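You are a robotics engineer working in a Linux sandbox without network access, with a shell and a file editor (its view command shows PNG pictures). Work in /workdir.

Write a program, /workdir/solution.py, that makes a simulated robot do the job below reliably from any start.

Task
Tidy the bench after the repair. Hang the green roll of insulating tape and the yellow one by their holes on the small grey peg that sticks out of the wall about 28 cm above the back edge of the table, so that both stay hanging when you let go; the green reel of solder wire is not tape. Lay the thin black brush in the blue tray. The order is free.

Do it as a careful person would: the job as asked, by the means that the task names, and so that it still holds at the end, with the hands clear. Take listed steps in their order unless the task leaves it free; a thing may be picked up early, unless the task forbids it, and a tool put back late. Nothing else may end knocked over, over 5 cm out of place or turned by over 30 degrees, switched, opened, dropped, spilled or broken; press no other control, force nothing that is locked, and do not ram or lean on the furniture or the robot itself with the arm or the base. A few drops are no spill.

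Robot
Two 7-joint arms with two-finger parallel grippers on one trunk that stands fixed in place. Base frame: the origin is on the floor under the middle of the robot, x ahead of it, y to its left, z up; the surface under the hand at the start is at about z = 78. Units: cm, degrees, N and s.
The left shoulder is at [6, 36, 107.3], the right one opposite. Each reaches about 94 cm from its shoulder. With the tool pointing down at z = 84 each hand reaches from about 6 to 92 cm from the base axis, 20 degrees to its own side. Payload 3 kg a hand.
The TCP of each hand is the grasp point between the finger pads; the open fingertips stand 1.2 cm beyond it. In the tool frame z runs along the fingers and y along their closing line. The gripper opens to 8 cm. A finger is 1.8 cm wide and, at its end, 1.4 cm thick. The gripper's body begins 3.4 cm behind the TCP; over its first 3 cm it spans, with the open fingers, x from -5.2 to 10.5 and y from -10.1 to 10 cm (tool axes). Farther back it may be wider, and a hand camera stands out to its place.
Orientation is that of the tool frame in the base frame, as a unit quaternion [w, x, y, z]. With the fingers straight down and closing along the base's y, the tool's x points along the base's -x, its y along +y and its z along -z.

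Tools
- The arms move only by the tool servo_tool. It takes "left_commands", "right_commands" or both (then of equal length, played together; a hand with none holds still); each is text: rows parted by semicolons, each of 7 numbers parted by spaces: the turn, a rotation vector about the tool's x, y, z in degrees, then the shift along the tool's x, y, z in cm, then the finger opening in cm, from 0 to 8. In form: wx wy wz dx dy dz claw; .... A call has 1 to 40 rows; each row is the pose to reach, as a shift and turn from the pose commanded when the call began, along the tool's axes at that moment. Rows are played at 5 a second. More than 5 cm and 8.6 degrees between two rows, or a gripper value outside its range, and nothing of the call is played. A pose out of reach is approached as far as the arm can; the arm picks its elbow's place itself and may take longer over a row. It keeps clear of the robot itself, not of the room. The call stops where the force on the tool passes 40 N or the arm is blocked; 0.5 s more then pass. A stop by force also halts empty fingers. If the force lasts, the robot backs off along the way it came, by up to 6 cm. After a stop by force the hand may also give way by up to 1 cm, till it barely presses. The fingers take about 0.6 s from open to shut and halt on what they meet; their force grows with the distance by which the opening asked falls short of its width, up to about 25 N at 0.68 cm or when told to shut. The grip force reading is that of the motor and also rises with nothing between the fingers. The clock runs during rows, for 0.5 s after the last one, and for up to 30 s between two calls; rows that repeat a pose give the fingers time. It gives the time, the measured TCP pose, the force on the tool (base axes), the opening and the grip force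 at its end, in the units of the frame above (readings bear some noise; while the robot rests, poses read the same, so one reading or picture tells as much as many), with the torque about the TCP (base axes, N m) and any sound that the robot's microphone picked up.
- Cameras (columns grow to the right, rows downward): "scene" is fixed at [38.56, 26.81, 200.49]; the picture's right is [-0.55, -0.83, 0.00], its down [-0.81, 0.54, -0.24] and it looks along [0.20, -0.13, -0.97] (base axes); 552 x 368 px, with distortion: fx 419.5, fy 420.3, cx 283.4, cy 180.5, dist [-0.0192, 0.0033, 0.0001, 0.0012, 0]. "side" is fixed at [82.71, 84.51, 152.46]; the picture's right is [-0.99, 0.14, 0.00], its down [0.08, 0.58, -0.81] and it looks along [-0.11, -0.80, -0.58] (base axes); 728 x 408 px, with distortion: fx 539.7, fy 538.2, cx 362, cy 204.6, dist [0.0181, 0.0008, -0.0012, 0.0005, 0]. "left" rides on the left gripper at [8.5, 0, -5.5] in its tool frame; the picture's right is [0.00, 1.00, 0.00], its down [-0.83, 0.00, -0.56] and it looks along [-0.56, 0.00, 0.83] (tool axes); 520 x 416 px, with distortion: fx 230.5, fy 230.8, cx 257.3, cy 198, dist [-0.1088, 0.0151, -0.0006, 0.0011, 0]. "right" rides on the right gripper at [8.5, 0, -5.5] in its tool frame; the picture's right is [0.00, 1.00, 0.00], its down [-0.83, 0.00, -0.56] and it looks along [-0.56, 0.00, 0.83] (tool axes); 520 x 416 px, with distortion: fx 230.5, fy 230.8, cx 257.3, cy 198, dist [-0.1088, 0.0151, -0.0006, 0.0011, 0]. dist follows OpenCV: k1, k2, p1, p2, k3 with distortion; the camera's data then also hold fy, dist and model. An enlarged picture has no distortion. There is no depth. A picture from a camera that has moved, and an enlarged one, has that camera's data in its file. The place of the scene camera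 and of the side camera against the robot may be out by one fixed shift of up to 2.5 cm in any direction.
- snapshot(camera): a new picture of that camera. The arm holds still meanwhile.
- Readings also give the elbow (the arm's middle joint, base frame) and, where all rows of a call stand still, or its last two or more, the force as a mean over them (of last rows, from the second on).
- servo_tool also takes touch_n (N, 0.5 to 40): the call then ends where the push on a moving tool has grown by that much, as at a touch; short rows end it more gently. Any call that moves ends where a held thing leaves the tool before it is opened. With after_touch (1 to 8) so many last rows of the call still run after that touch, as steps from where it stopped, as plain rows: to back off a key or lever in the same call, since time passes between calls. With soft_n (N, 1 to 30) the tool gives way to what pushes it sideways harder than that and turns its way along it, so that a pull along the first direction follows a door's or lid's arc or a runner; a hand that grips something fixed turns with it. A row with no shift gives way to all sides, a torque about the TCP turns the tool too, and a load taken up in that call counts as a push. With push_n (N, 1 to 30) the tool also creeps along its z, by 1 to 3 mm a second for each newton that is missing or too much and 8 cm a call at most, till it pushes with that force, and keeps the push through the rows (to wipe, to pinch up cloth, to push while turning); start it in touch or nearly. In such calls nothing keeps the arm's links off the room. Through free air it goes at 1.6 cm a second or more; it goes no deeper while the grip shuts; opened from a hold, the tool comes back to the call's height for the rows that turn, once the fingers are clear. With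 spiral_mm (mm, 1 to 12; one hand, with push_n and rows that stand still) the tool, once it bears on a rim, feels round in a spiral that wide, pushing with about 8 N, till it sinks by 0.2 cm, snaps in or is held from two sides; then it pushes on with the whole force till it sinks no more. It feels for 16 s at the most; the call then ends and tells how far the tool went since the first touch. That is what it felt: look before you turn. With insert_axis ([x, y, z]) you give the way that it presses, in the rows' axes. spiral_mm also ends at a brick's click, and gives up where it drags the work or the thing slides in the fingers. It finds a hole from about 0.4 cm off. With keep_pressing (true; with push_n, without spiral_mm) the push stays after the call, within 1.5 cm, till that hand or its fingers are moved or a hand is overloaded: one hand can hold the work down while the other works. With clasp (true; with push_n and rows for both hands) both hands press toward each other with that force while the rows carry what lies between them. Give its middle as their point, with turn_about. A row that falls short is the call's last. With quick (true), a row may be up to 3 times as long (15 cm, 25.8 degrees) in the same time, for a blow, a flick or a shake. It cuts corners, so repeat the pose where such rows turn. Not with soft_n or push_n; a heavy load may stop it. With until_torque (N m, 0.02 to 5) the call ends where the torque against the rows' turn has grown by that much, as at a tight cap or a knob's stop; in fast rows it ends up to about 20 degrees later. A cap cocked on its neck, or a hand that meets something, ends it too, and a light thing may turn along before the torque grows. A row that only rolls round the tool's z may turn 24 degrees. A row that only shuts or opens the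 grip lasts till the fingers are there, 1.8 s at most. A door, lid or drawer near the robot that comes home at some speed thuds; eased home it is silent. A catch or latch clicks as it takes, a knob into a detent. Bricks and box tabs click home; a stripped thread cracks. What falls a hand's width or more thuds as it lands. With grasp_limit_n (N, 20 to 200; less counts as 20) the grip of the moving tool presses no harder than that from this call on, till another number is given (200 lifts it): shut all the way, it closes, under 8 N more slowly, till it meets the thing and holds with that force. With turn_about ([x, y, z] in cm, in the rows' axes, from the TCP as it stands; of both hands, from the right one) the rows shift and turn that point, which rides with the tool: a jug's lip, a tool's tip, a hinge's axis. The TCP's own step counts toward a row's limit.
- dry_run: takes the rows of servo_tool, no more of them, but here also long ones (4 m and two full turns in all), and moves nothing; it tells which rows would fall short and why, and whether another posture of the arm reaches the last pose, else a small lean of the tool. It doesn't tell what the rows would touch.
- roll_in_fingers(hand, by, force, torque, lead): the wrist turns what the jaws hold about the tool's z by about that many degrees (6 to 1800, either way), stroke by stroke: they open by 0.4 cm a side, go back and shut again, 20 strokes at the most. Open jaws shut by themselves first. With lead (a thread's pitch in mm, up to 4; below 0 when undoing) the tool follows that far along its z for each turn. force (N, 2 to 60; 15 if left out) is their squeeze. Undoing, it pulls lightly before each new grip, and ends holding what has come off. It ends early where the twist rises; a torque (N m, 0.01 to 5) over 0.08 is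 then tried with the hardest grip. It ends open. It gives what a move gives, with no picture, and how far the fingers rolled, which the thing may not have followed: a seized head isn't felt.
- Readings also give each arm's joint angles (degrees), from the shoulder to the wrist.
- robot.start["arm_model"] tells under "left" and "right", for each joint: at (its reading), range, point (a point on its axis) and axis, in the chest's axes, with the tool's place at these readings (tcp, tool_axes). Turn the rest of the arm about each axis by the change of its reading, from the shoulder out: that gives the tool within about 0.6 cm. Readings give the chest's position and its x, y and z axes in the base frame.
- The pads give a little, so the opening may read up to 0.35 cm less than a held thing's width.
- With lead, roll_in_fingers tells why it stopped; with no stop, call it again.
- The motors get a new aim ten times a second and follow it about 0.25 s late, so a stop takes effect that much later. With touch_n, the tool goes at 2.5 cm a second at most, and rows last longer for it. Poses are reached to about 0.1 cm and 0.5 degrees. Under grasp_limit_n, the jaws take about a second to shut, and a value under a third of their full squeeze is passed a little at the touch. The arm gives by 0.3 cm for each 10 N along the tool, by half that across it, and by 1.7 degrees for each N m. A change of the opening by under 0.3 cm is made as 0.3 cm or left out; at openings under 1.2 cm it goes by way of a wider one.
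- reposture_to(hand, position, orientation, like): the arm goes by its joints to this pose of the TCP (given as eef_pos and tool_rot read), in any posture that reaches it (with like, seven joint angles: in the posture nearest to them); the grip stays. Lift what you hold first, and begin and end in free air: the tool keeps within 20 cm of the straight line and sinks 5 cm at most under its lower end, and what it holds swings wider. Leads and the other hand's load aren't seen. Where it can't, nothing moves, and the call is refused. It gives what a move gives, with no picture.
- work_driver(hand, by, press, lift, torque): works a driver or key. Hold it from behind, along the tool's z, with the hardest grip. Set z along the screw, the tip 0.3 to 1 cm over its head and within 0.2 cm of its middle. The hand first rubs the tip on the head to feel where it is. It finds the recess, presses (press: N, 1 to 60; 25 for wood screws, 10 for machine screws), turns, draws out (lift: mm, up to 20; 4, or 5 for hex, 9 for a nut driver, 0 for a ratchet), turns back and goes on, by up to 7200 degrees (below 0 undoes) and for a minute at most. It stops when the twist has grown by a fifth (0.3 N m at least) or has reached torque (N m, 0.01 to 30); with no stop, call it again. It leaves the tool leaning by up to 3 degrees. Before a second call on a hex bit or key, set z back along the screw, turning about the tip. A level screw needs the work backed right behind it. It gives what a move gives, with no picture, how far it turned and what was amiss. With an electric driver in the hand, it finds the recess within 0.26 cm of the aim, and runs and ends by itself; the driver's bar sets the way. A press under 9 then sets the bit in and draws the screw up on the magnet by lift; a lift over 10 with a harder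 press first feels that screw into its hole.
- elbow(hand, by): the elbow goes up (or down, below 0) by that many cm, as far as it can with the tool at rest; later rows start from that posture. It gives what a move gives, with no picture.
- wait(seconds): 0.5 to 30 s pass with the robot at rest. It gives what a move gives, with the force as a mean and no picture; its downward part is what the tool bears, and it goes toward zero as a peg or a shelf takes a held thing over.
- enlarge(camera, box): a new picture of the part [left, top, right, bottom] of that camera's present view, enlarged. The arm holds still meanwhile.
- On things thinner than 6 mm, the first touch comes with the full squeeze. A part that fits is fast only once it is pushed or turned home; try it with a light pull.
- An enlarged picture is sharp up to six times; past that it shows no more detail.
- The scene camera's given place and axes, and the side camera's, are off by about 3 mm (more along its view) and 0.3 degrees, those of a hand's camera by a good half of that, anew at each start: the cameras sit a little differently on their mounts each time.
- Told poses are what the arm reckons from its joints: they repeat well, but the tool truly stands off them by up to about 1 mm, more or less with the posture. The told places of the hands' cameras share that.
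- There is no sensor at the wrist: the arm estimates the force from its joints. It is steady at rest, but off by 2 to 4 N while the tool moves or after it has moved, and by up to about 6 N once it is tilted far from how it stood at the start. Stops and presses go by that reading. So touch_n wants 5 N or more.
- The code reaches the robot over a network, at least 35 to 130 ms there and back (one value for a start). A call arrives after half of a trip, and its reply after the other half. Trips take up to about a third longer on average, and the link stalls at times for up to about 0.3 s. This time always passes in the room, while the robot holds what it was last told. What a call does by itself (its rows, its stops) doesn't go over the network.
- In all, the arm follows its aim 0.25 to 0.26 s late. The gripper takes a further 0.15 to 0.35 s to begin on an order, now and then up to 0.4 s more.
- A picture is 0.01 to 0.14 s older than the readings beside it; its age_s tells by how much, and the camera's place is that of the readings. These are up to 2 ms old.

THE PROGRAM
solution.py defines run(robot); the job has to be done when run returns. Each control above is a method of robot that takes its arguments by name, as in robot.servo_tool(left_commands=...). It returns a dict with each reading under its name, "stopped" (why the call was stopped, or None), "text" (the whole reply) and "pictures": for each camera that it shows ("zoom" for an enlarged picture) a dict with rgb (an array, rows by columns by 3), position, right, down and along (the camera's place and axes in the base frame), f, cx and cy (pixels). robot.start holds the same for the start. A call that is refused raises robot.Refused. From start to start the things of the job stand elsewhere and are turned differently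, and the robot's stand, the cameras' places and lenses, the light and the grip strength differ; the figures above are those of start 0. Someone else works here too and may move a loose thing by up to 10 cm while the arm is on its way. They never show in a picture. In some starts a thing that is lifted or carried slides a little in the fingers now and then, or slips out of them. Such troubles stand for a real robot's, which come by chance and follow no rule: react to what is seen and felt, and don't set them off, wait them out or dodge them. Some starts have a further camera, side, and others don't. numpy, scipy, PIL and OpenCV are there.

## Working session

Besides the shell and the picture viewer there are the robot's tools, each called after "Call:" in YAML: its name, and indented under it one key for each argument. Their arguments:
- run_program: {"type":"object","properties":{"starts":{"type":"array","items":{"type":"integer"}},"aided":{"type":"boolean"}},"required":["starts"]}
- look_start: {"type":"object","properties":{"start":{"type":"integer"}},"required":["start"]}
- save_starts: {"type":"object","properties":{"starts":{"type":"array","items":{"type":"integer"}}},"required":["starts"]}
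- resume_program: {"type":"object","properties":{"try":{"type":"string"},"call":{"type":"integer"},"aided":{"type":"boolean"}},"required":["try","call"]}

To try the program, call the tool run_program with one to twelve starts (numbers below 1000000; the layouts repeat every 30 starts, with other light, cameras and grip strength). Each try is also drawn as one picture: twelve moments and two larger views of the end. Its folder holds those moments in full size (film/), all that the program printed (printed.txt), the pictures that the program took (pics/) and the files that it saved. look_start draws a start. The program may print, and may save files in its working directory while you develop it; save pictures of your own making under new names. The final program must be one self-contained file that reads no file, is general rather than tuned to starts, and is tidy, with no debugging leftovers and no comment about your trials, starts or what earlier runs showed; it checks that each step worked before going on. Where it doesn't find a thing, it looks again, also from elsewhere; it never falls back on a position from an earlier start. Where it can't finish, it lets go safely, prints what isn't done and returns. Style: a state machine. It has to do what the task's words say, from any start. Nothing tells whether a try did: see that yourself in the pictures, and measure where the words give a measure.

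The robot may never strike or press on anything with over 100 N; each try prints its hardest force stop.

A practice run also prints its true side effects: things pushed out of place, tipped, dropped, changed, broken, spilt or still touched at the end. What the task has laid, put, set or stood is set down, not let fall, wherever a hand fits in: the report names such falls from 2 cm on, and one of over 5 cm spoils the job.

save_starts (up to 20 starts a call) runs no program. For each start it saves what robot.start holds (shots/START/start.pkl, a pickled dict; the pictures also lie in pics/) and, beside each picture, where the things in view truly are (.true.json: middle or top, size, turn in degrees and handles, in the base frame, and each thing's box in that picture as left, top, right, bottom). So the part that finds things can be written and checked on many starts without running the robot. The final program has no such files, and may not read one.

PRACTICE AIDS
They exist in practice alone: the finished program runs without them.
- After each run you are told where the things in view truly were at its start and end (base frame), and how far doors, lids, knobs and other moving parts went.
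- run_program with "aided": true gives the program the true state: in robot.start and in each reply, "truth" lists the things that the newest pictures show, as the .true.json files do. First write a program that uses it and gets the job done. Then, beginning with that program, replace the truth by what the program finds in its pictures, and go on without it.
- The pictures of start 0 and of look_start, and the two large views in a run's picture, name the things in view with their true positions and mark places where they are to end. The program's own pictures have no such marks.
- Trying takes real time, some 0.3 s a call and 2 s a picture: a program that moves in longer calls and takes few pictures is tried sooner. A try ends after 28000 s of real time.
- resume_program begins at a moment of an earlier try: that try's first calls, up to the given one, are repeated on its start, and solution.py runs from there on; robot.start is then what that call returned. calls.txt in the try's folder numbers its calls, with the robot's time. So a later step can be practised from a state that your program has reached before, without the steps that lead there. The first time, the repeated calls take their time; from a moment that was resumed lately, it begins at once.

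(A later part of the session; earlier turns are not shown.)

Call:
run_program:
  starts: [3,15,9,10,16]
  aided: true

```text
start 3: the program ran to its end; ended at 574 s after 376 calls; force stops 1, the hardest at 40 N; side effects: none; picture: runs/029_start3/film.png
truly, at the start (base frame, cm): insulating tape middle [74.5, 21.5, 78.9], turned -90.0 degrees; tape peg top [101.0, 30.0, 106.5], turned -90.0 degrees; insulating tape middle [66.5, 21.0, 78.9], turned -90.0 degrees; anti-static brush middle [29.7, -8.5, 78.7], turned 19.0 degrees; parts tray top [32.0, -32.0, 78.3], turned 0.0 degrees; heating plate middle [56.0, 38.5, 81.5], turned -90.0 degrees; heating plate dial middle [48.6, 32.3, 81.1], turned to 0.0 degrees (shut 0.0, open 270.0); cell tester slider middle [52.3, 24.4, 80.7], slid to -0.0 (shut 0.0, open 0.4); yellow and red screwdriver middle [58.8, -4.3, 80.8], turned -75.0 degrees; remote number three key middle [56.0, -7.6, 79.7], slid to -0.0 (shut 0.0, open 0.1); remote channel down key middle [58.5, -7.2, 79.7], slid to -0.0 (shut 0.0, open 0.1); remote number six key middle [54.9, -7.7, 79.7], slid to -0.0 (shut 0.0, open 0.1); remote number nine key middle [53.8, -7.8, 79.7], slid to -0.0 (shut 0.0, open 0.1); remote exit key middle [61.5, -7.2, 79.7], slid to -0.0 (shut 0.0, open 0.1); remote last key middle [52.7, -8.0, 79.7], slid to -0.0 (shut 0.0, open 0.1); remote number two key middle [55.9, -6.0, 79.7], slid to -0.0 (shut 0.0, open 0.1)
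truly, at the end (base frame, cm): insulating tape middle [74.5, 21.5, 78.9], turned -90.0 degrees; tape peg top [101.0, 30.0, 106.5], turned -90.0 degrees; insulating tape middle [66.5, 21.0, 78.9], turned -90.0 degrees; anti-static brush middle [37.3, -31.7, 79.1], turned 90.0 degrees; parts tray top [32.0, -32.0, 78.3], turned 0.0 degrees; heating plate middle [56.0, 38.5, 81.5], turned -90.0 degrees; heating plate dial middle [48.6, 32.3, 81.1], turned to 0.0 degrees (shut 0.0, open 270.0); charger start key middle [47.3, -41.3, 79.7], slid to -0.0 (shut 0.0, open 0.2); battery charger middle [53.5, -38.5, 79.9], turned -90.0 degrees; soldering iron middle [62.4, -53.5, 82.1], turned 90.0 degrees; soldering iron lead middle [58.8, -47.6, 78.8]; cell tester slider middle [52.3, 24.4, 80.7], slid to -0.0 (shut 0.0, open 0.4); ultrasonic bath lid middle [57.6, 70.0, 90.1], turned to -0.0 degrees (shut 0.0, open 105.0); spare phone battery middle [50.0, -29.4, 78.2], turned -88.0 degrees; green circuit board middle [49.5, 55.5, 78.1], turned -10.0 degrees; polishing sponge middle [33.0, 50.0, 78.9]
truly, parts that move: heating plate dial turns from 0 (shut) to 270 (open) degrees: 0 at the start, 0 to 0 on the way, 0 at the end; cell tester slider slides from 0 (shut) to 4 (open) mm: -0 at the start, -0 to -0 on the way, -0 at the end; remote number three key slides from 0 (shut) to 1 (open) mm: -0 at the start, -0 to -0 on the way, -0 at the end; remote channel down key slides from 0 (shut) to 1 (open) mm: -0 at the start, -0 to -0 on the way, -0 at the end; remote number six key slides from 0 (shut) to 1 (open) mm: -0 at the start, -0 to -0 on the way, -0 at the end; remote number nine key slides from 0 (shut) to 1 (open) mm: -0 at the start, -0 to -0 on the way, -0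 at the end; remote exit key slides from 0 (shut) to 1 (open) mm: -0 at the start, -0 to -0 on the way, -0 at the end; remote last key slides from 0 (shut) to 1 (open) mm: -0 at the start, -0 to -0 on the way, -0 at the end
Setback with the brush: it is not seen to lie where it did.

start 15: the program ran to its end; ended at 385 s after 269 calls; force stops 0; side effects: none; picture: runs/029_start15/film.png
truly, at the start (base frame, cm): insulating tape middle [74.5, 16.5, 78.9], turned -90.0 degrees; tape peg top [101.0, 25.0, 106.5], turned -90.0 degrees; insulating tape middle [66.5, 16.0, 78.9], turned -90.0 degrees; anti-static brush middle [33.0, -11.6, 78.7], turned 31.0 degrees; parts tray top [32.0, -37.0, 78.3], turned 0.0 degrees; heating plate middle [56.0, 33.5, 81.5], turned -90.0 degrees; heating plate dial middle [48.6, 27.3, 81.1], turned to 0.0 degrees (shut 0.0, open 270.0); remote last key middle [52.7, -13.0, 79.7], slid to -0.0 (shut 0.0, open 0.1); remote number nine key middle [53.8, -12.8, 79.7], slid to -0.0 (shut 0.0, open 0.1); remote number zero key middle [52.5, -11.4, 79.7], slid to -0.0 (shut 0.0, open 0.1); yellow and red screwdriver middle [58.8, -9.3, 80.8], turned -75.0 degrees; remote number six key middle [54.9, -12.7, 79.7], slid to -0.0 (shut 0.0, open 0.1); remote number eight key middle [53.6, -11.2, 79.7], slid to -0.0 (shut 0.0, open 0.1); remote number five key middle [54.7, -11.1, 79.7], slid to -0.0 (shut 0.0, open 0.1); remote list key middle [52.3, -9.8, 79.7], slid to -0.0 (shut 0.0, open 0.1); remote number seven key middle [53.4, -9.6, 79.7], slid to -0.0 (shut 0.0, open 0.1)
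truly, at the end (base frame, cm): insulating tape middle [74.5, 16.5, 78.9], turned -90.0 degrees; tape peg top [101.0, 25.0, 106.5], turned -90.0 degrees; insulating tape middle [66.5, 16.0, 78.9], turned -90.0 degrees; anti-static brush middle [37.2, -34.6, 79.1], turned 91.0 degrees; parts tray top [32.0, -37.0, 78.3], turned 0.0 degrees; ultrasonic bath lid middle [57.6, 65.0, 90.1], turned to -0.0 degrees (shut 0.0, open 105.0); heating plate middle [56.0, 33.5, 81.5], turned -90.0 degrees; charger start key middle [47.3, -46.3, 79.7], slid to -0.0 (shut 0.0, open 0.2); battery charger middle [53.5, -43.5, 79.9], turned -90.0 degrees; heating plate dial middle [48.6, 27.3, 81.1], turned to 0.0 degrees (shut 0.0, open 270.0); spare phone battery middle [50.0, -34.4, 78.2], turned -88.0 degrees; green circuit board middle [49.5, 50.5, 78.1], turned -10.0 degrees; soldering iron middle [62.4, -58.5, 82.1], turned 90.0 degrees; polishing sponge middle [33.0, 45.0, 78.9]; soldering iron lead middle [58.8, -52.6, 78.8]; spare phone battery middle [32.0, -42.0, 78.6], turned 2.0 degrees
truly, parts that move: heating plate dial turns from 0 (shut) to 270 (open) degrees: 0 at the start, 0 to 0 on the way, 0 at the end; remote last key slides from 0 (shut) to 1 (open) mm: -0 at the start, -0 to -0 on the way, -0 at the end; remote number nine key slides from 0 (shut) to 1 (open) mm: -0 at the start, -0 to -0 on the way, -0 at the end; remote number zero key slides from 0 (shut) to 1 (open) mm: -0 at the start, -0 to -0 on the way, -0 at the end; remote number six key slides from 0 (shut) to 1 (open) mm: -0 at the start, -0 to -0 on the way, -0 at the end; remote number eight key slides from 0 (shut) to 1 (open) mm: -0 at the start, -0 to -0 on the way, -0 at the end; remote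 number five key slides from 0 (shut) to 1 (open) mm: -0 at the start, -0 to -0 on the way, -0 at the end; remote list key slides from 0 (shut) to 1 (open) mm: -0 at the start, -0 to -0 on the way, -0 at the end
Setback with the brush: there is no room within reach for the hand.
Setback with the brush: there is no room within reach for the hand.

start 9: the program ran to its end; ended at 107 s after 85 calls; force stops 0; side effects: none; picture: runs/029_start9/film.png
truly, at the start (base frame, cm): insulating tape middle [74.5, 21.5, 78.9], turned -90.0 degrees; tape peg top [101.0, 30.0, 106.5], turned -90.0 degrees; insulating tape middle [66.5, 21.0, 78.9], turned -90.0 degrees; anti-static brush middle [32.8, 7.1, 78.7], turned -23.0 degrees; parts tray top [32.0, -32.0, 78.3], turned 0.0 degrees; heating plate middle [56.0, 38.5, 81.5], turned -90.0 degrees; yellow and red screwdriver middle [58.8, -4.3, 80.8], turned -75.0 degrees; heating plate dial middle [48.6, 32.3, 81.1], turned to 0.0 degrees (shut 0.0, open 270.0); cell tester slider middle [52.3, 24.4, 80.7], slid to -0.0 (shut 0.0, open 0.4); remote channel down key middle [58.5, -7.2, 79.7], slid to -0.0 (shut 0.0, open 0.1); remote text key middle [57.3, -7.4, 79.7], slid to -0.0 (shut 0.0, open 0.1); remote number three key middle [56.0, -7.6, 79.7], slid to -0.0 (shut 0.0, open 0.1); remote number six key middle [54.9, -7.7, 79.7], slid to -0.0 (shut 0.0, open 0.1); remote exit key middle [61.5, -7.2, 79.7], slid to -0.0 (shut 0.0, open 0.1); remote mute key middle [57.1, -5.8, 79.7], slid to -0.0 (shut 0.0, open 0.1); remote number two key middle [55.9, -6.0, 79.7], slid to -0.0 (shut 0.0, open 0.1)
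truly, at the end (base frame, cm): insulating tape middle [74.5, 21.5, 78.9], turned -90.0 degrees; tape peg top [101.0, 30.0, 106.5], turned -90.0 degrees; insulating tape middle [66.5, 21.0, 78.9], turned -90.0 degrees; anti-static brush middle [37.2, -33.7, 79.1], turned 90.0 degrees; parts tray top [32.0, -32.0, 78.3], turned 0.0 degrees; heating plate middle [56.0, 38.5, 81.5], turned -90.0 degrees; heating plate dial middle [48.6, 32.3, 81.1], turned to 0.0 degrees (shut 0.0, open 270.0); charger start key middle [47.3, -41.3, 79.7], slid to -0.0 (shut 0.0, open 0.2); battery charger middle [53.5, -38.5, 79.9], turned -90.0 degrees; soldering iron middle [62.4, -53.5, 82.1], turned 90.0 degrees; soldering iron lead middle [58.8, -47.6, 78.8]; ultrasonic bath lid middle [57.6, 70.0, 90.1], turned to -0.0 degrees (shut 0.0, open 105.0); cell tester slider middle [52.3, 24.4, 80.7], slid to -0.0 (shut 0.0, open 0.4); spare phone battery middle [50.0, -29.4, 78.2], turned -88.0 degrees; green circuit board middle [49.5, 55.5, 78.1], turned -10.0 degrees; spare phone battery middle [32.0, -37.0, 78.6], turned 2.0 degrees
truly, parts that move: heating plate dial turns from 0 (shut) to 270 (open) degrees: 0 at the start, 0 to 0 on the way, 0 at the end; cell tester slider slides from 0 (shut) to 4 (open) mm: -0 at the start, -0 to -0 on the way, -0 at the end; remote channel down key slides from 0 (shut) to 1 (open) mm: -0 at the start, -0 to -0 on the way, -0 at the end; remote text key slides from 0 (shut) to 1 (open) mm: -0 at the start, -0 to -0 on the way, -0 at the end; remote number three key slides from 0 (shut) to 1 (open) mm: -0 at the start, -0 to -0 on the way, -0 at the end; remote number six key slides from 0 (shut) to 1 (open) mm: -0 at the start, -0 to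 -0 on the way, -0 at the end; remote exit key slides from 0 (shut) to 1 (open) mm: -0 at the start, -0 to -0 on the way, -0 at the end; remote mute key slides from 0 (shut) to 1 (open) mm: -0 at the start, -0 to -0 on the way, -0 at the end
Setback with the brush: the held thing left the tool.

start 10: the program ran to its end; ended at 191 s after 140 calls; force stops 1, the hardest at 40 N; side effects: none; picture: runs/029_start10/film.png
truly, at the start (base frame, cm): insulating tape middle [74.2, 19.7, 78.9], turned 89.0 degrees; tape peg top [101.0, 25.0, 106.5], turned -90.0 degrees; insulating tape middle [66.5, 16.0, 78.9], turned -90.0 degrees; anti-static brush middle [30.3, -2.9, 78.7], turned -41.0 degrees; parts tray top [32.0, -37.0, 78.3], turned 0.0 degrees; yellow and red screwdriver middle [58.8, -9.3, 80.8], turned -75.0 degrees; remote number zero key middle [52.5, -11.4, 79.7], slid to -0.0 (shut 0.0, open 0.1); remote number eight key middle [53.6, -11.2, 79.7], slid to -0.0 (shut 0.0, open 0.1); remote list key middle [52.3, -9.8, 79.7], slid to -0.0 (shut 0.0, open 0.1); remote last key middle [52.7, -13.0, 79.7], slid to -0.0 (shut 0.0, open 0.1); remote number seven key middle [53.4, -9.7, 79.7], slid to -0.0 (shut 0.0, open 0.1); remote number nine key middle [53.8, -12.8, 79.7], slid to -0.0 (shut 0.0, open 0.1); remote number five key middle [54.7, -11.1, 79.7], slid to -0.0 (shut 0.0, open 0.1); remote number four key middle [54.6, -9.5, 79.7], slid to -0.0 (shut 0.0, open 0.1); remote number six key middle [54.9, -12.7, 79.7], slid to -0.0 (shut 0.0, open 0.1); remote number two key middle [55.9, -11.0, 79.7], slid to -0.0 (shut 0.0, open 0.1)
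truly, at the end (base frame, cm): insulating tape middle [74.2, 19.7, 78.9], turned 89.0 degrees; tape peg top [101.0, 25.0, 106.5], turned -90.0 degrees; insulating tape middle [66.5, 16.0, 78.9], turned -90.0 degrees; anti-static brush middle [37.1, -34.6, 79.1], turned 90.0 degrees; parts tray top [32.0, -37.0, 78.3], turned 0.0 degrees; ultrasonic bath lid middle [57.6, 65.0, 90.1], turned to -0.0 degrees (shut 0.0, open 105.0); heating plate middle [56.0, 33.5, 81.5], turned -90.0 degrees; charger start key middle [47.3, -46.3, 79.7], slid to -0.0 (shut 0.0, open 0.2); battery charger middle [53.5, -43.5, 79.9], turned -90.0 degrees; heating plate dial middle [48.6, 27.3, 81.1], turned to 0.0 degrees (shut 0.0, open 270.0); spare phone battery middle [50.0, -34.4, 78.2], turned -88.0 degrees; green circuit board middle [49.5, 50.5, 78.1], turned -10.0 degrees; ultrasonic bath start key middle [52.0, 60.2, 81.5], slid to -0.0 (shut 0.0, open 0.2); soldering iron middle [62.4, -58.5, 82.1], turned 90.0 degrees; polishing sponge middle [33.0, 45.0, 78.9]; soldering iron lead middle [58.8, -52.6, 78.8]
truly, parts that move: remote number zero key slides from 0 (shut) to 1 (open) mm: -0 at the start, -0 to -0 on the way, -0 at the end; remote number eight key slides from 0 (shut) to 1 (open) mm: -0 at the start, -0 to -0 on the way, -0 at the end; remote list key slides from 0 (shut) to 1 (open) mm: -0 at the start, -0 to -0 on the way, -0 at the end; remote last key slides from 0 (shut) to 1 (open) mm: -0 at the start, -0 to -0 on the way, -0 at the end; remote number seven key slides from 0 (shut) to 1 (open) mm: -0 at the start, -0 to -0 on the way, -0 at the end; remote number nine key slides from 0 (shut) to 1 (open) mm: -0 at the start, -0 to -0 on the way, -0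 at the end; remote number five key slides from 0 (shut) to 1 (open) mm: -0 at the start, -0 to -0 on the way, -0 at the end; remote number four key slides from 0 (shut) to 1 (open) mm: -0 at the start, -0 to -0 on the way, -0 at the end
Setback with the brush: the held thing left the tool.
Setback with the brush: stopped in row 11 (left hand): the force on the tool passed its limit at 40 N (the readings are from after the stop).

start 16: the program ran to its end; ended at 181 s after 131 calls; force stops 0; side effects: none; picture: runs/029_start16/film.png
truly, at the start (base frame, cm): insulating tape middle [74.5, 16.5, 78.9], turned -90.0 degrees; tape peg top [101.0, 25.0, 106.5], turned -90.0 degrees; insulating tape middle [66.5, 16.0, 78.9], turned -90.0 degrees; anti-static brush middle [35.2, 0.8, 78.7], turned -133.0 degrees; parts tray top [32.0, -37.0, 78.3], turned 0.0 degrees; heating plate middle [56.0, 33.5, 81.5], turned -90.0 degrees; spray bottle trigger middle [92.5, 40.7, 100.5], turned to -0.0 degrees (shut 0.0, open 20.0); heating plate dial middle [48.6, 27.3, 81.1], turned to 0.0 degrees (shut 0.0, open 270.0); glue spreader middle [56.8, -26.1, 78.6], turned -88.0 degrees; yellow and red screwdriver middle [58.8, -9.3, 80.8], turned -75.0 degrees; brown leather phone sleeve middle [66.6, -24.5, 78.2], turned -102.0 degrees; press crank middle [81.5, 49.9, 90.2], turned to 0.0 degrees (shut 0.0, open 1440.0); cell tester slider middle [52.3, 19.4, 80.7], slid to -0.0 (shut 0.0, open 0.4); remote exit key middle [61.5, -12.2, 79.7], slid to -0.0 (shut 0.0, open 0.1); remote play key middle [64.2, -11.8, 79.7], slid to -0.0 (shut 0.0, open 0.1); screen glue pot middle [66.5, -35.5, 78.6], turned -90.0 degrees
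truly, at the end (base frame, cm): insulating tape middle [74.5, 16.5, 78.9], turned -90.0 degrees; tape peg top [101.0, 25.0, 106.5], turned -90.0 degrees; insulating tape middle [66.5, 16.0, 78.9], turned -90.0 degrees; anti-static brush middle [37.4, -36.4, 79.1], turned 90.0 degrees; parts tray top [32.0, -37.0, 78.3], turned 0.0 degrees; ultrasonic bath lid middle [57.6, 65.0, 90.1], turned to -0.0 degrees (shut 0.0, open 105.0); heating plate middle [56.0, 33.5, 81.5], turned -90.0 degrees; charger start key middle [47.3, -46.3, 79.7], slid to -0.0 (shut 0.0, open 0.2); battery charger middle [53.5, -43.5, 79.9], turned -90.0 degrees; heating plate dial middle [48.6, 27.3, 81.1], turned to 0.0 degrees (shut 0.0, open 270.0); spare phone battery middle [50.0, -34.4, 78.2], turned -88.0 degrees; green circuit board middle [49.5, 50.5, 78.1], turned -10.0 degrees; ultrasonic bath start key middle [52.0, 60.2, 81.5], slid to -0.0 (shut 0.0, open 0.2); soldering iron middle [62.4, -58.5, 82.1], turned 90.0 degrees; polishing sponge middle [33.0, 45.0, 78.9]; soldering iron lead middle [58.8, -52.6, 78.8]
truly, parts that move: spray bottle trigger turns from 0 (shut) to 20 (open) degrees: -0 at the start, -0 to -0 on the way, -0 at the end; heating plate dial turns from 0 (shut) to 270 (open) degrees: 0 at the start, 0 to 0 on the way, 0 at the end; press crank turns from 0 (shut) to 1440 (open) degrees: 0 at the start, 0 to 0 on the way, 0 at the end; cell tester slider slides from 0 (shut) to 4 (open) mm: -0 at the start, -0 to -0 on the way, -0 at the end; remote exit key slides from 0 (shut) to 1 (open) mm: -0 at the start, -0 to -0 on the way, -0 at the end; remote play key slides from 0 (shut) to 1 (open) mm: -0 at the start, -0 to -0 on the way, -0 at the end;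 ultrasonic bath lid turns from 0 (shut) to 105 (open) degrees: -0 at the start, -0 to -0 on the way, -0 at the end; ultrasonic bath start key slides from 0 (shut) to 2 (open) mm: -0 at the start, -0 to -0 on the way, -0 at the end
Setback with the brush: the held thing left the tool.
```

```bash
cd /workdir; for s in 3 15; do echo == $s $(grep -E "INJECTION|INJECTED" runs/029_start$s/log.txt | cut -c1-70); sed -n '/INJECTED/,$p' runs/029_start$s/log.txt | grep -E "^STATE (free|change|pass|lay)|found|SETBACK|RESULT|passed its" | cut -c1-90; done; sed -n '/STATE free_brush/,/STATE next_task/p' runs/029_start10/log.txt | cut -c1-150;  sed -n '/STATE free_brush/,/STATE next_task/p' runs/029_start16/log.txt | cut -c1-150
```

```text
== 3 INJECTED
   found [ 20.37 -28.33  78.8 ] [-0.02  1.    0.  ] 0.92
STATE change_hands the brush
STATE free_brush the brush
   found [ 20.25 -24.99  78.8 ] [-0.02  1.    0.  ] 0.9
STATE change_hands the brush
STATE free_brush the brush
   found [ 20.23 -21.36  78.8 ] [-0.02  1.    0.  ] 0.96
STATE change_hands the brush
STATE free_brush the brush
   found [ 20.09 -17.73  78.8 ] [-0.03  1.    0.  ] 0.93
STATE change_hands the brush
STATE pass_brush the brush
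   found [33.02 -0.34 78.8 ] [-0.51  0.86  0.  ] 0.89
STATE lay_brush the brush
RESULT [(True, 0), (True, 0), (True, 4)]
== 15 INJECTED
   found [ 19.84 -28.24  78.8 ] [-0.  1.  0.] 0.95
STATE change_hands the brush
STATE free_brush the brush
!! SETBACK FREE_BRUSH there is no room within reach for the hand
   found [ 19.84 -28.24  78.8 ] [-0.  1. -0.] 0.93
STATE change_hands the brush
STATE free_brush the brush
   found [ 19.79 -24.46  78.8 ] [0. 1. 0.] 0.98
STATE change_hands the brush
STATE free_brush the brush
!! SETBACK FREE_BRUSH there is no room within reach for the hand
   found [ 19.79 -24.5   78.8 ] [0. 1. 0.] 0.97
STATE change_hands the brush
STATE pass_brush the brush
   found [32.76 -0.08 78.8 ] [-0.5   0.87  0.  ] 1.0
STATE lay_brush the brush
RESULT [(True, 0), (True, 0), (True, 4)]
STATE free_brush the brush
   plan [ 32.8  -22.35  79.8 ] yaw -87 z [-0. -0. -1.] 0.0 cost 1.45
  #86 servo l 105.0 [32.84, -22.37, 94.66] w 0.0 [40, 27, 28, 104, -15, 53, -12] F [-0.8, -0.2, 1.0] 
      truth part[32.0, -37.0, 80.0]/0/0
  #87 servo l 105.9 [32.74, -22.34, 88.83] w 0.0 [42, 32, 26, 106, -18, 46, -10] F [-1.1, 1.0, 1.3] 
  #88 servo l 110.5 [32.9, -22.3, 81.13] w 0.0 [44, 40, 22, 105, -22, 39, -8] F [-0.4, 0.8, 0.6] 
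  #89 servo l 113.0 [32.85, -22.3, 80.62] w 0.0 [44, 40, 22, 105, -23, 39, -8] F [-1.4, -0.1, 1.0] stopped in row 10 (left hand): the force on the too
  #90 servo l 115.8 [32.75, -19.12, 80.63] w 0.0 [42, 37, 22, 112, -23, 35, -8] F [-1.6, -0.1, 2.8] stopped in row 11 (left hand): the force on the to
      truth anti[33.3, -20.0, 78.7]/-177/0
!! SETBACK FREE_BRUSH stopped in row 11 (left hand): the force on the tool passed its limit at 40 N (the readings are from after the stop)
STATE recover the brush
  #91 servo l 117.4 [32.73, -22.33, 88.83] w 0.0 [42, 32, 26, 106, -19, 46, -10] F [-0.2, 0.8, -0.3]  stops so far: 1, the hardest at 40 N
      truth anti[33.3, -19.9, 78.7]/-177/0
  #92 servo l 118.6 [32.84, -22.35, 94.61] w 0.0 [40, 27, 28, 104, -15, 53, -12] F [0.3, 0.9, -0.6]  stops so far: 1, the hardest at 40 N
  #93 servo l 124.0 [43.31, 21.33, 110.3] w 0.0 [13, -28, 8, 141, 4, 66, -10] F [-0.6, 0.2, 0.5]  stops so far: 1, the hardest at 40 N
      truth 
  #94 servo l 126.8 [47.79, 41.39, 117.22] w 0.0 [-2, -25, -5, 129, -2, 76, -5] F [-0.9, -0.4, 0.4]  stops so far: 1, the hardest at 40 N
STATE next_task the brush
STATE free_brush the brush
   plan [ 33.1  -22.28  79.8 ] yaw -88 z [-0. -0. -1.] 0.0 cost 0.79
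  #77 servo l 95.6 [33.03, -22.35, 94.83] w 0.0 [38, 27, 30, 104, -16, 53, -12] F [1.3, -0.9, 0.2] 
      truth part[32.0, -37.0, 80.0]/0/0
  #78 servo l 96.7 [33.13, -22.32, 88.86] w 0.0 [40, 32, 28, 106, -20, 47, -10] F [0.2, -0.1, -0.1] 
  #79 servo l 101.3 [33.19, -22.21, 81.12] w 0.0 [42, 40, 24, 104, -24, 40, -8] F [0.2, -1.0, 1.3] 
  #80 servo l 103.8 [33.12, -22.3, 80.61] w 0.0 [43, 41, 24, 104, -25, 40, -7] F [-0.1, -0.2, 5.0] stopped in row 10 (left hand): the force on the too
  #81 servo l 107.7 [32.95, -18.24, 82.46] w 0.0 [39, 34, 25, 114, -24, 37, -9] F [-0.3, -1.2, -2.0] 
      truth anti[33.4, -18.7, 78.7]/-178/0
  #82 servo l 109.1 [33.1, -22.26, 88.88] w 0.0 [40, 32, 28, 106, -20, 47, -10] F [1.5, -0.6, -0.3] 
  #83 servo l 110.2 [33.09, -22.36, 94.79] w 0.0 [38, 27, 30, 104, -16, 53, -13] F [0.9, -1.6, -1.0] 
  #84 servo l 115.6 [43.11, 21.44, 110.15] w 0.0 [11, -28, 10, 142, 5, 66, -10] F [0.7, -0.9, -1.4] 
      truth 
  #85 servo l 118.4 [47.98, 41.49, 117.22] w 0.0 [-4, -25, -3, 129, -1, 76, -6] F [0.6, -1.2, -0.8] 
STATE next_task the brush
```

```bash
cd /workdir; grep " servo l " runs/029_start16/log.txt | tail -5 | cut -c1-120; grep -E "^ *(83|84|85)\b" runs/029_start16/calls.txt | cut -c1-400; echo; grep -n " servo l \|STATE \(free\|grip\|pass\)" runs/029_start3/log.txt | tail -32 | cut -c1-100; sed -n '/def park/,/reposture/p' dev/parts/f_arm.py
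```

```text
  #82 servo l 109.1 [33.1, -22.26, 88.88] w 0.0 [40, 32, 28, 106, -20, 47, -10] F [1.5, -0.6, -0.3] 
  #83 servo l 110.2 [33.09, -22.36, 94.79] w 0.0 [38, 27, 30, 104, -16, 53, -13] F [0.9, -1.6, -1.0] 
  #84 servo l 115.6 [43.11, 21.44, 110.15] w 0.0 [11, -28, 10, 142, 5, 66, -10] F [0.7, -0.9, -1.4] 
  #85 servo l 118.4 [47.98, 41.49, 117.22] w 0.0 [-4, -25, -3, 129, -1, 76, -6] F [0.6, -1.2, -0.8] 
  #130 servo l 178.7 [48.01, 41.36, 117.29] w 7.95 [-4, -25, -3, 129, -1, 76, -6] F [-0.3, -1.0, -0.8] 
83 110.2 s servo_tool
84 115.6 s servo_tool
85 118.4 s servo_tool

253:STATE grip_brush the brush
254:STATE free_brush the brush
256:  #262 servo l 393.7 [20.05, -20.88, 94.66] w 0.0 [52, 17, 25, 118, -10, 48, 84] F [-0.8, 1.2, -
258:  #263 servo l 394.7 [20.18, -20.87, 88.82] w 0.0 [56, 22, 20, 120, -12, 40, 85] F [-2.6, -0.2, 
259:  #264 servo l 399.3 [20.31, -20.81, 81.1] w 0.0 [59, 32, 17, 118, -16, 32, 88] F [-0.3, -0.6, 0
260:  #265 servo l 401.7 [20.23, -20.87, 80.59] w 0.0 [59, 32, 16, 118, -17, 32, 89] F [0.2, -1.2, 1
261:  #266 servo l 405.9 [20.06, -16.83, 82.45] w 0.0 [56, 25, 18, 127, -15, 30, 87] F [-0.1, -0.4, 
263:  #267 servo l 407.3 [20.19, -20.87, 88.84] w 0.0 [56, 22, 20, 120, -11, 40, 85] F [-0.1, -0.6, 
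264:  #268 servo l 408.5 [20.08, -20.83, 94.62] w 0.0 [55, 16, 22, 118, -8, 47, 83] F [-0.5, -2.1, -
265:  #269 servo l 413.9 [38.69, 20.68, 109.88] w 0.0 [32, -35, -6, 148, -4, 67, 29] F [-0.2, -1.4, 
267:  #270 servo l 416.9 [48.1, 41.38, 117.61] w 0.0 [24, -28, -25, 128, -12, 77, 3] F [-0.8, 0.2, -
286:STATE grip_brush the brush
297:STATE grip_brush the brush
299:  #310 servo l 461.5 [19.82, -17.14, 94.18] w 3.61 [65, 10, 11, 126, -3, 44, -11] F [-0.5, -0.5,
301:  #311 servo l 462.3 [20.08, -17.19, 94.46] w 3.61 [64, 10, 11, 126, -3, 44, -12] F [-1.4, -1.7,
302:  #312 servo l 463.5 [20.11, -17.26, 88.38] w 3.61 [67, 17, 8, 127, -4, 36, -11] F [-1.3, -1.2, 
304:  #314 servo l 468.9 [20.2, -17.21, 79.44] w 3.61 [68, 28, 6, 126, -7, 25, -8] F [-1.1, 0.4, -0.
306:  #316 servo l 470.4 [20.21, -17.22, 79.41] w 0.87 [68, 28, 6, 126, -7, 25, -8] F [-1.3, 0.4, -0
308:STATE pass_brush the brush
309:  #317 servo l 471.8 [20.25, -17.15, 84.49] w 0.87 [67, 22, 8, 127, -6, 31, -9] F [0.0, -0.1, -1
314:  #320 servo l 475.2 [32.78, 0.07, 94.28] w 0.87 [52, -5, 1, 146, 0, 40, -7] F [-0.9, -1.1, -1.4
316:  #321 servo l 480.6 [32.81, 0.08, 90.71] w 0.87 [52, 0, 1, 147, 0, 34, -7] F [-0.9, -0.3, -0.3]
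318:  #322 servo l 486.0 [32.8, 0.09, 87.09] w 0.87 [52, 5, 1, 148, 0, 27, -6] F [-1.1, -0.7, 0.2]  
320:  #323 servo l 491.4 [32.86, 0.14, 83.55] w 0.87 [56, 11, -2, 147, 1, 22, -7] F [-0.3, -0.4, 0.1
322:  #324 servo l 496.8 [32.82, 0.11, 79.92] w 0.87 [55, 17, -2, 146, 2, 16, -8] F [-1.0, -0.7, 0.3
324:  #325 servo l 498.3 [32.8, 0.06, 79.43] w 0.87 [55, 18, -1, 146, 2, 16, -8] F [-1.6, 1.0, 3.5] 
326:  #326 servo l 499.5 [32.84, 0.11, 79.28] w 3.59 [55, 18, -2, 146, 2, 16, -8] F [-1.0, 0.0, -0.5
327:  #327 servo l 501.7 [32.83, 0.07, 94.34] w 3.59 [54, -5, -1, 146, 0, 40, -7] F [-0.9, -0.5, -0.
328:  #328 servo l 503.1 [32.79, 0.11, 104.4] w 3.59 [53, -15, 0, 139, 0, 56, -7] F [-1.0, -1.7, -2.
330:  #329 servo l 507.0 [48.03, 41.5, 117.07] w 7.96 [24, -28, -26, 129, -12, 77, 3] F [0.0, 0.5, 0
349:STATE grip_brush the brush
376:  #375 servo l 571.5 [48.05, 41.36, 117.29] w 7.96 [24, -28, -26, 129, -12, 77, 3] F [0.4, -1.0,
    def park(self):
        self.opening = 8.0
        self.move(self.parked)
        twisted = np.abs(np.subtract(self.reading[self.side + '_joint angles'], self.posture)[[2, 4]]).max() > 70
        if twisted or self.pose.off(self.parked) > 2:
            x, y, z, w = Rotation.from_matrix(self.parked.axes).as_quat().tolist()
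            self.reading = self.robot.reposture_to(hand=self.side, position=self.parked.at.tolist(),
```

```bash
cd /workdir; cat dev/build.sh; wc -l dev/parts/*; grep -n "def free_brush" -A45 dev/parts/g_job.py
```

```text
#!/bin/bash
# build.sh dev [extra files] | final
cd /workdir
if [ "$1" = final ]; then cat dev/parts/*.py > solution.py; else shift; cat dev/parts/*.py dev/hook.py dev/hook2.py "$@" > solution.py; fi
python3 -m py_compile solution.py && wc -l solution.py; rm -rf __pycache__
  302 dev/parts/a_base.py
   94 dev/parts/b_roll.py
   85 dev/parts/c_peg.py
  131 dev/parts/d_brush.py
  243 dev/parts/e_cloud.py
  163 dev/parts/f_arm.py
  504 dev/parts/g_job.py
 1522 total
426:    def free_brush(self):
427-        """Draws the brush away from what crowds it, under a light press of the shut fingers."""
428-        task, arm = self.task, self.task.arm
429-        way = open_way(task.thing, task.points, self.MIDDLE)
430-        if way is None:
431-            raise Setback('there is no room to grip it, and no bare table to draw it to')
432-        plan = self.choose(brush_touches(task.thing), task.points, self.way_down, most=6)
433-        arm.opening = plan.opening
434-        arm.advance(*self.way_down(plan.pose))
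435-        if arm.feel(plan.pose.raised(1.3)) > 0.5:
436-            raise Setback('the hand met something on its way down')
437-        arm.move(plan.pose, step=0.1, touch_n=6)
438-        pressed = arm.pose.raised(-0.15)
439-        drawn = Pose(pressed.at + 4 * way, pressed.axes)
440-        arm.move(pressed, drawn, drawn.raised(2), step=0.4)
441-        arm.retreat()
442-        task.tries += 1
443-        return State.NEXT_TASK
444-
445-    def change_hands(self):
446-        """The right hand looks over the middle of the bench, and makes way for the left."""
447-        points = survey(self.right.look_round(self.MIDDLE), self.MIDDLE)
448-        self.middle_points = np.vstack([apart_from_brush(points, self.task.thing), tray_walls(self.tray)])
449-        self.right.park()
450-        self.task.arm = self.left
451-        return State.GRIP_BRUSH
452-
453-    def carry_brush(self, rests, points):
454-        """Carries the brush low over the bench, to above the best of the poses that `rests` gives for its hold."""
455-        task, arm = self.task, self.task.arm
456-        start = arm.pose
457-        arm.trail.clear()
458-        arm.go(Pose(at_height(start.at, max(start.at[2] + 3, TABLE_Z + 6.5)), start.axes), step=1.5)
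459-        self.note_hold(hold_z=3, hold_axis=30)
460-        plan = self.choose(rests(task.held), points, lambda pose: [pose.raised(5)])
461-        height = carrying_height(task.held, start.at, plan.pose.at, np.vstack([task.points, points]))
462-        arm.go(Pose(at_height(start.at, max(height, arm.pose.at[2])), start.axes),
463-               Pose(at_height(plan.pose.at, height), plan.pose.axes))
464-        return plan
465-
466-    def lower_brush(self, plan):
467-        """Lets go of the brush once it rests on what is beneath it."""
468-        task, arm = self.task, self.task.arm
469-        if arm.feel(plan.pose, touch=8, step=0.15) > 1.8:
470-            raise Setback('the hand met something as it laid it down')
471-        self.let_go(plan.opening)
```

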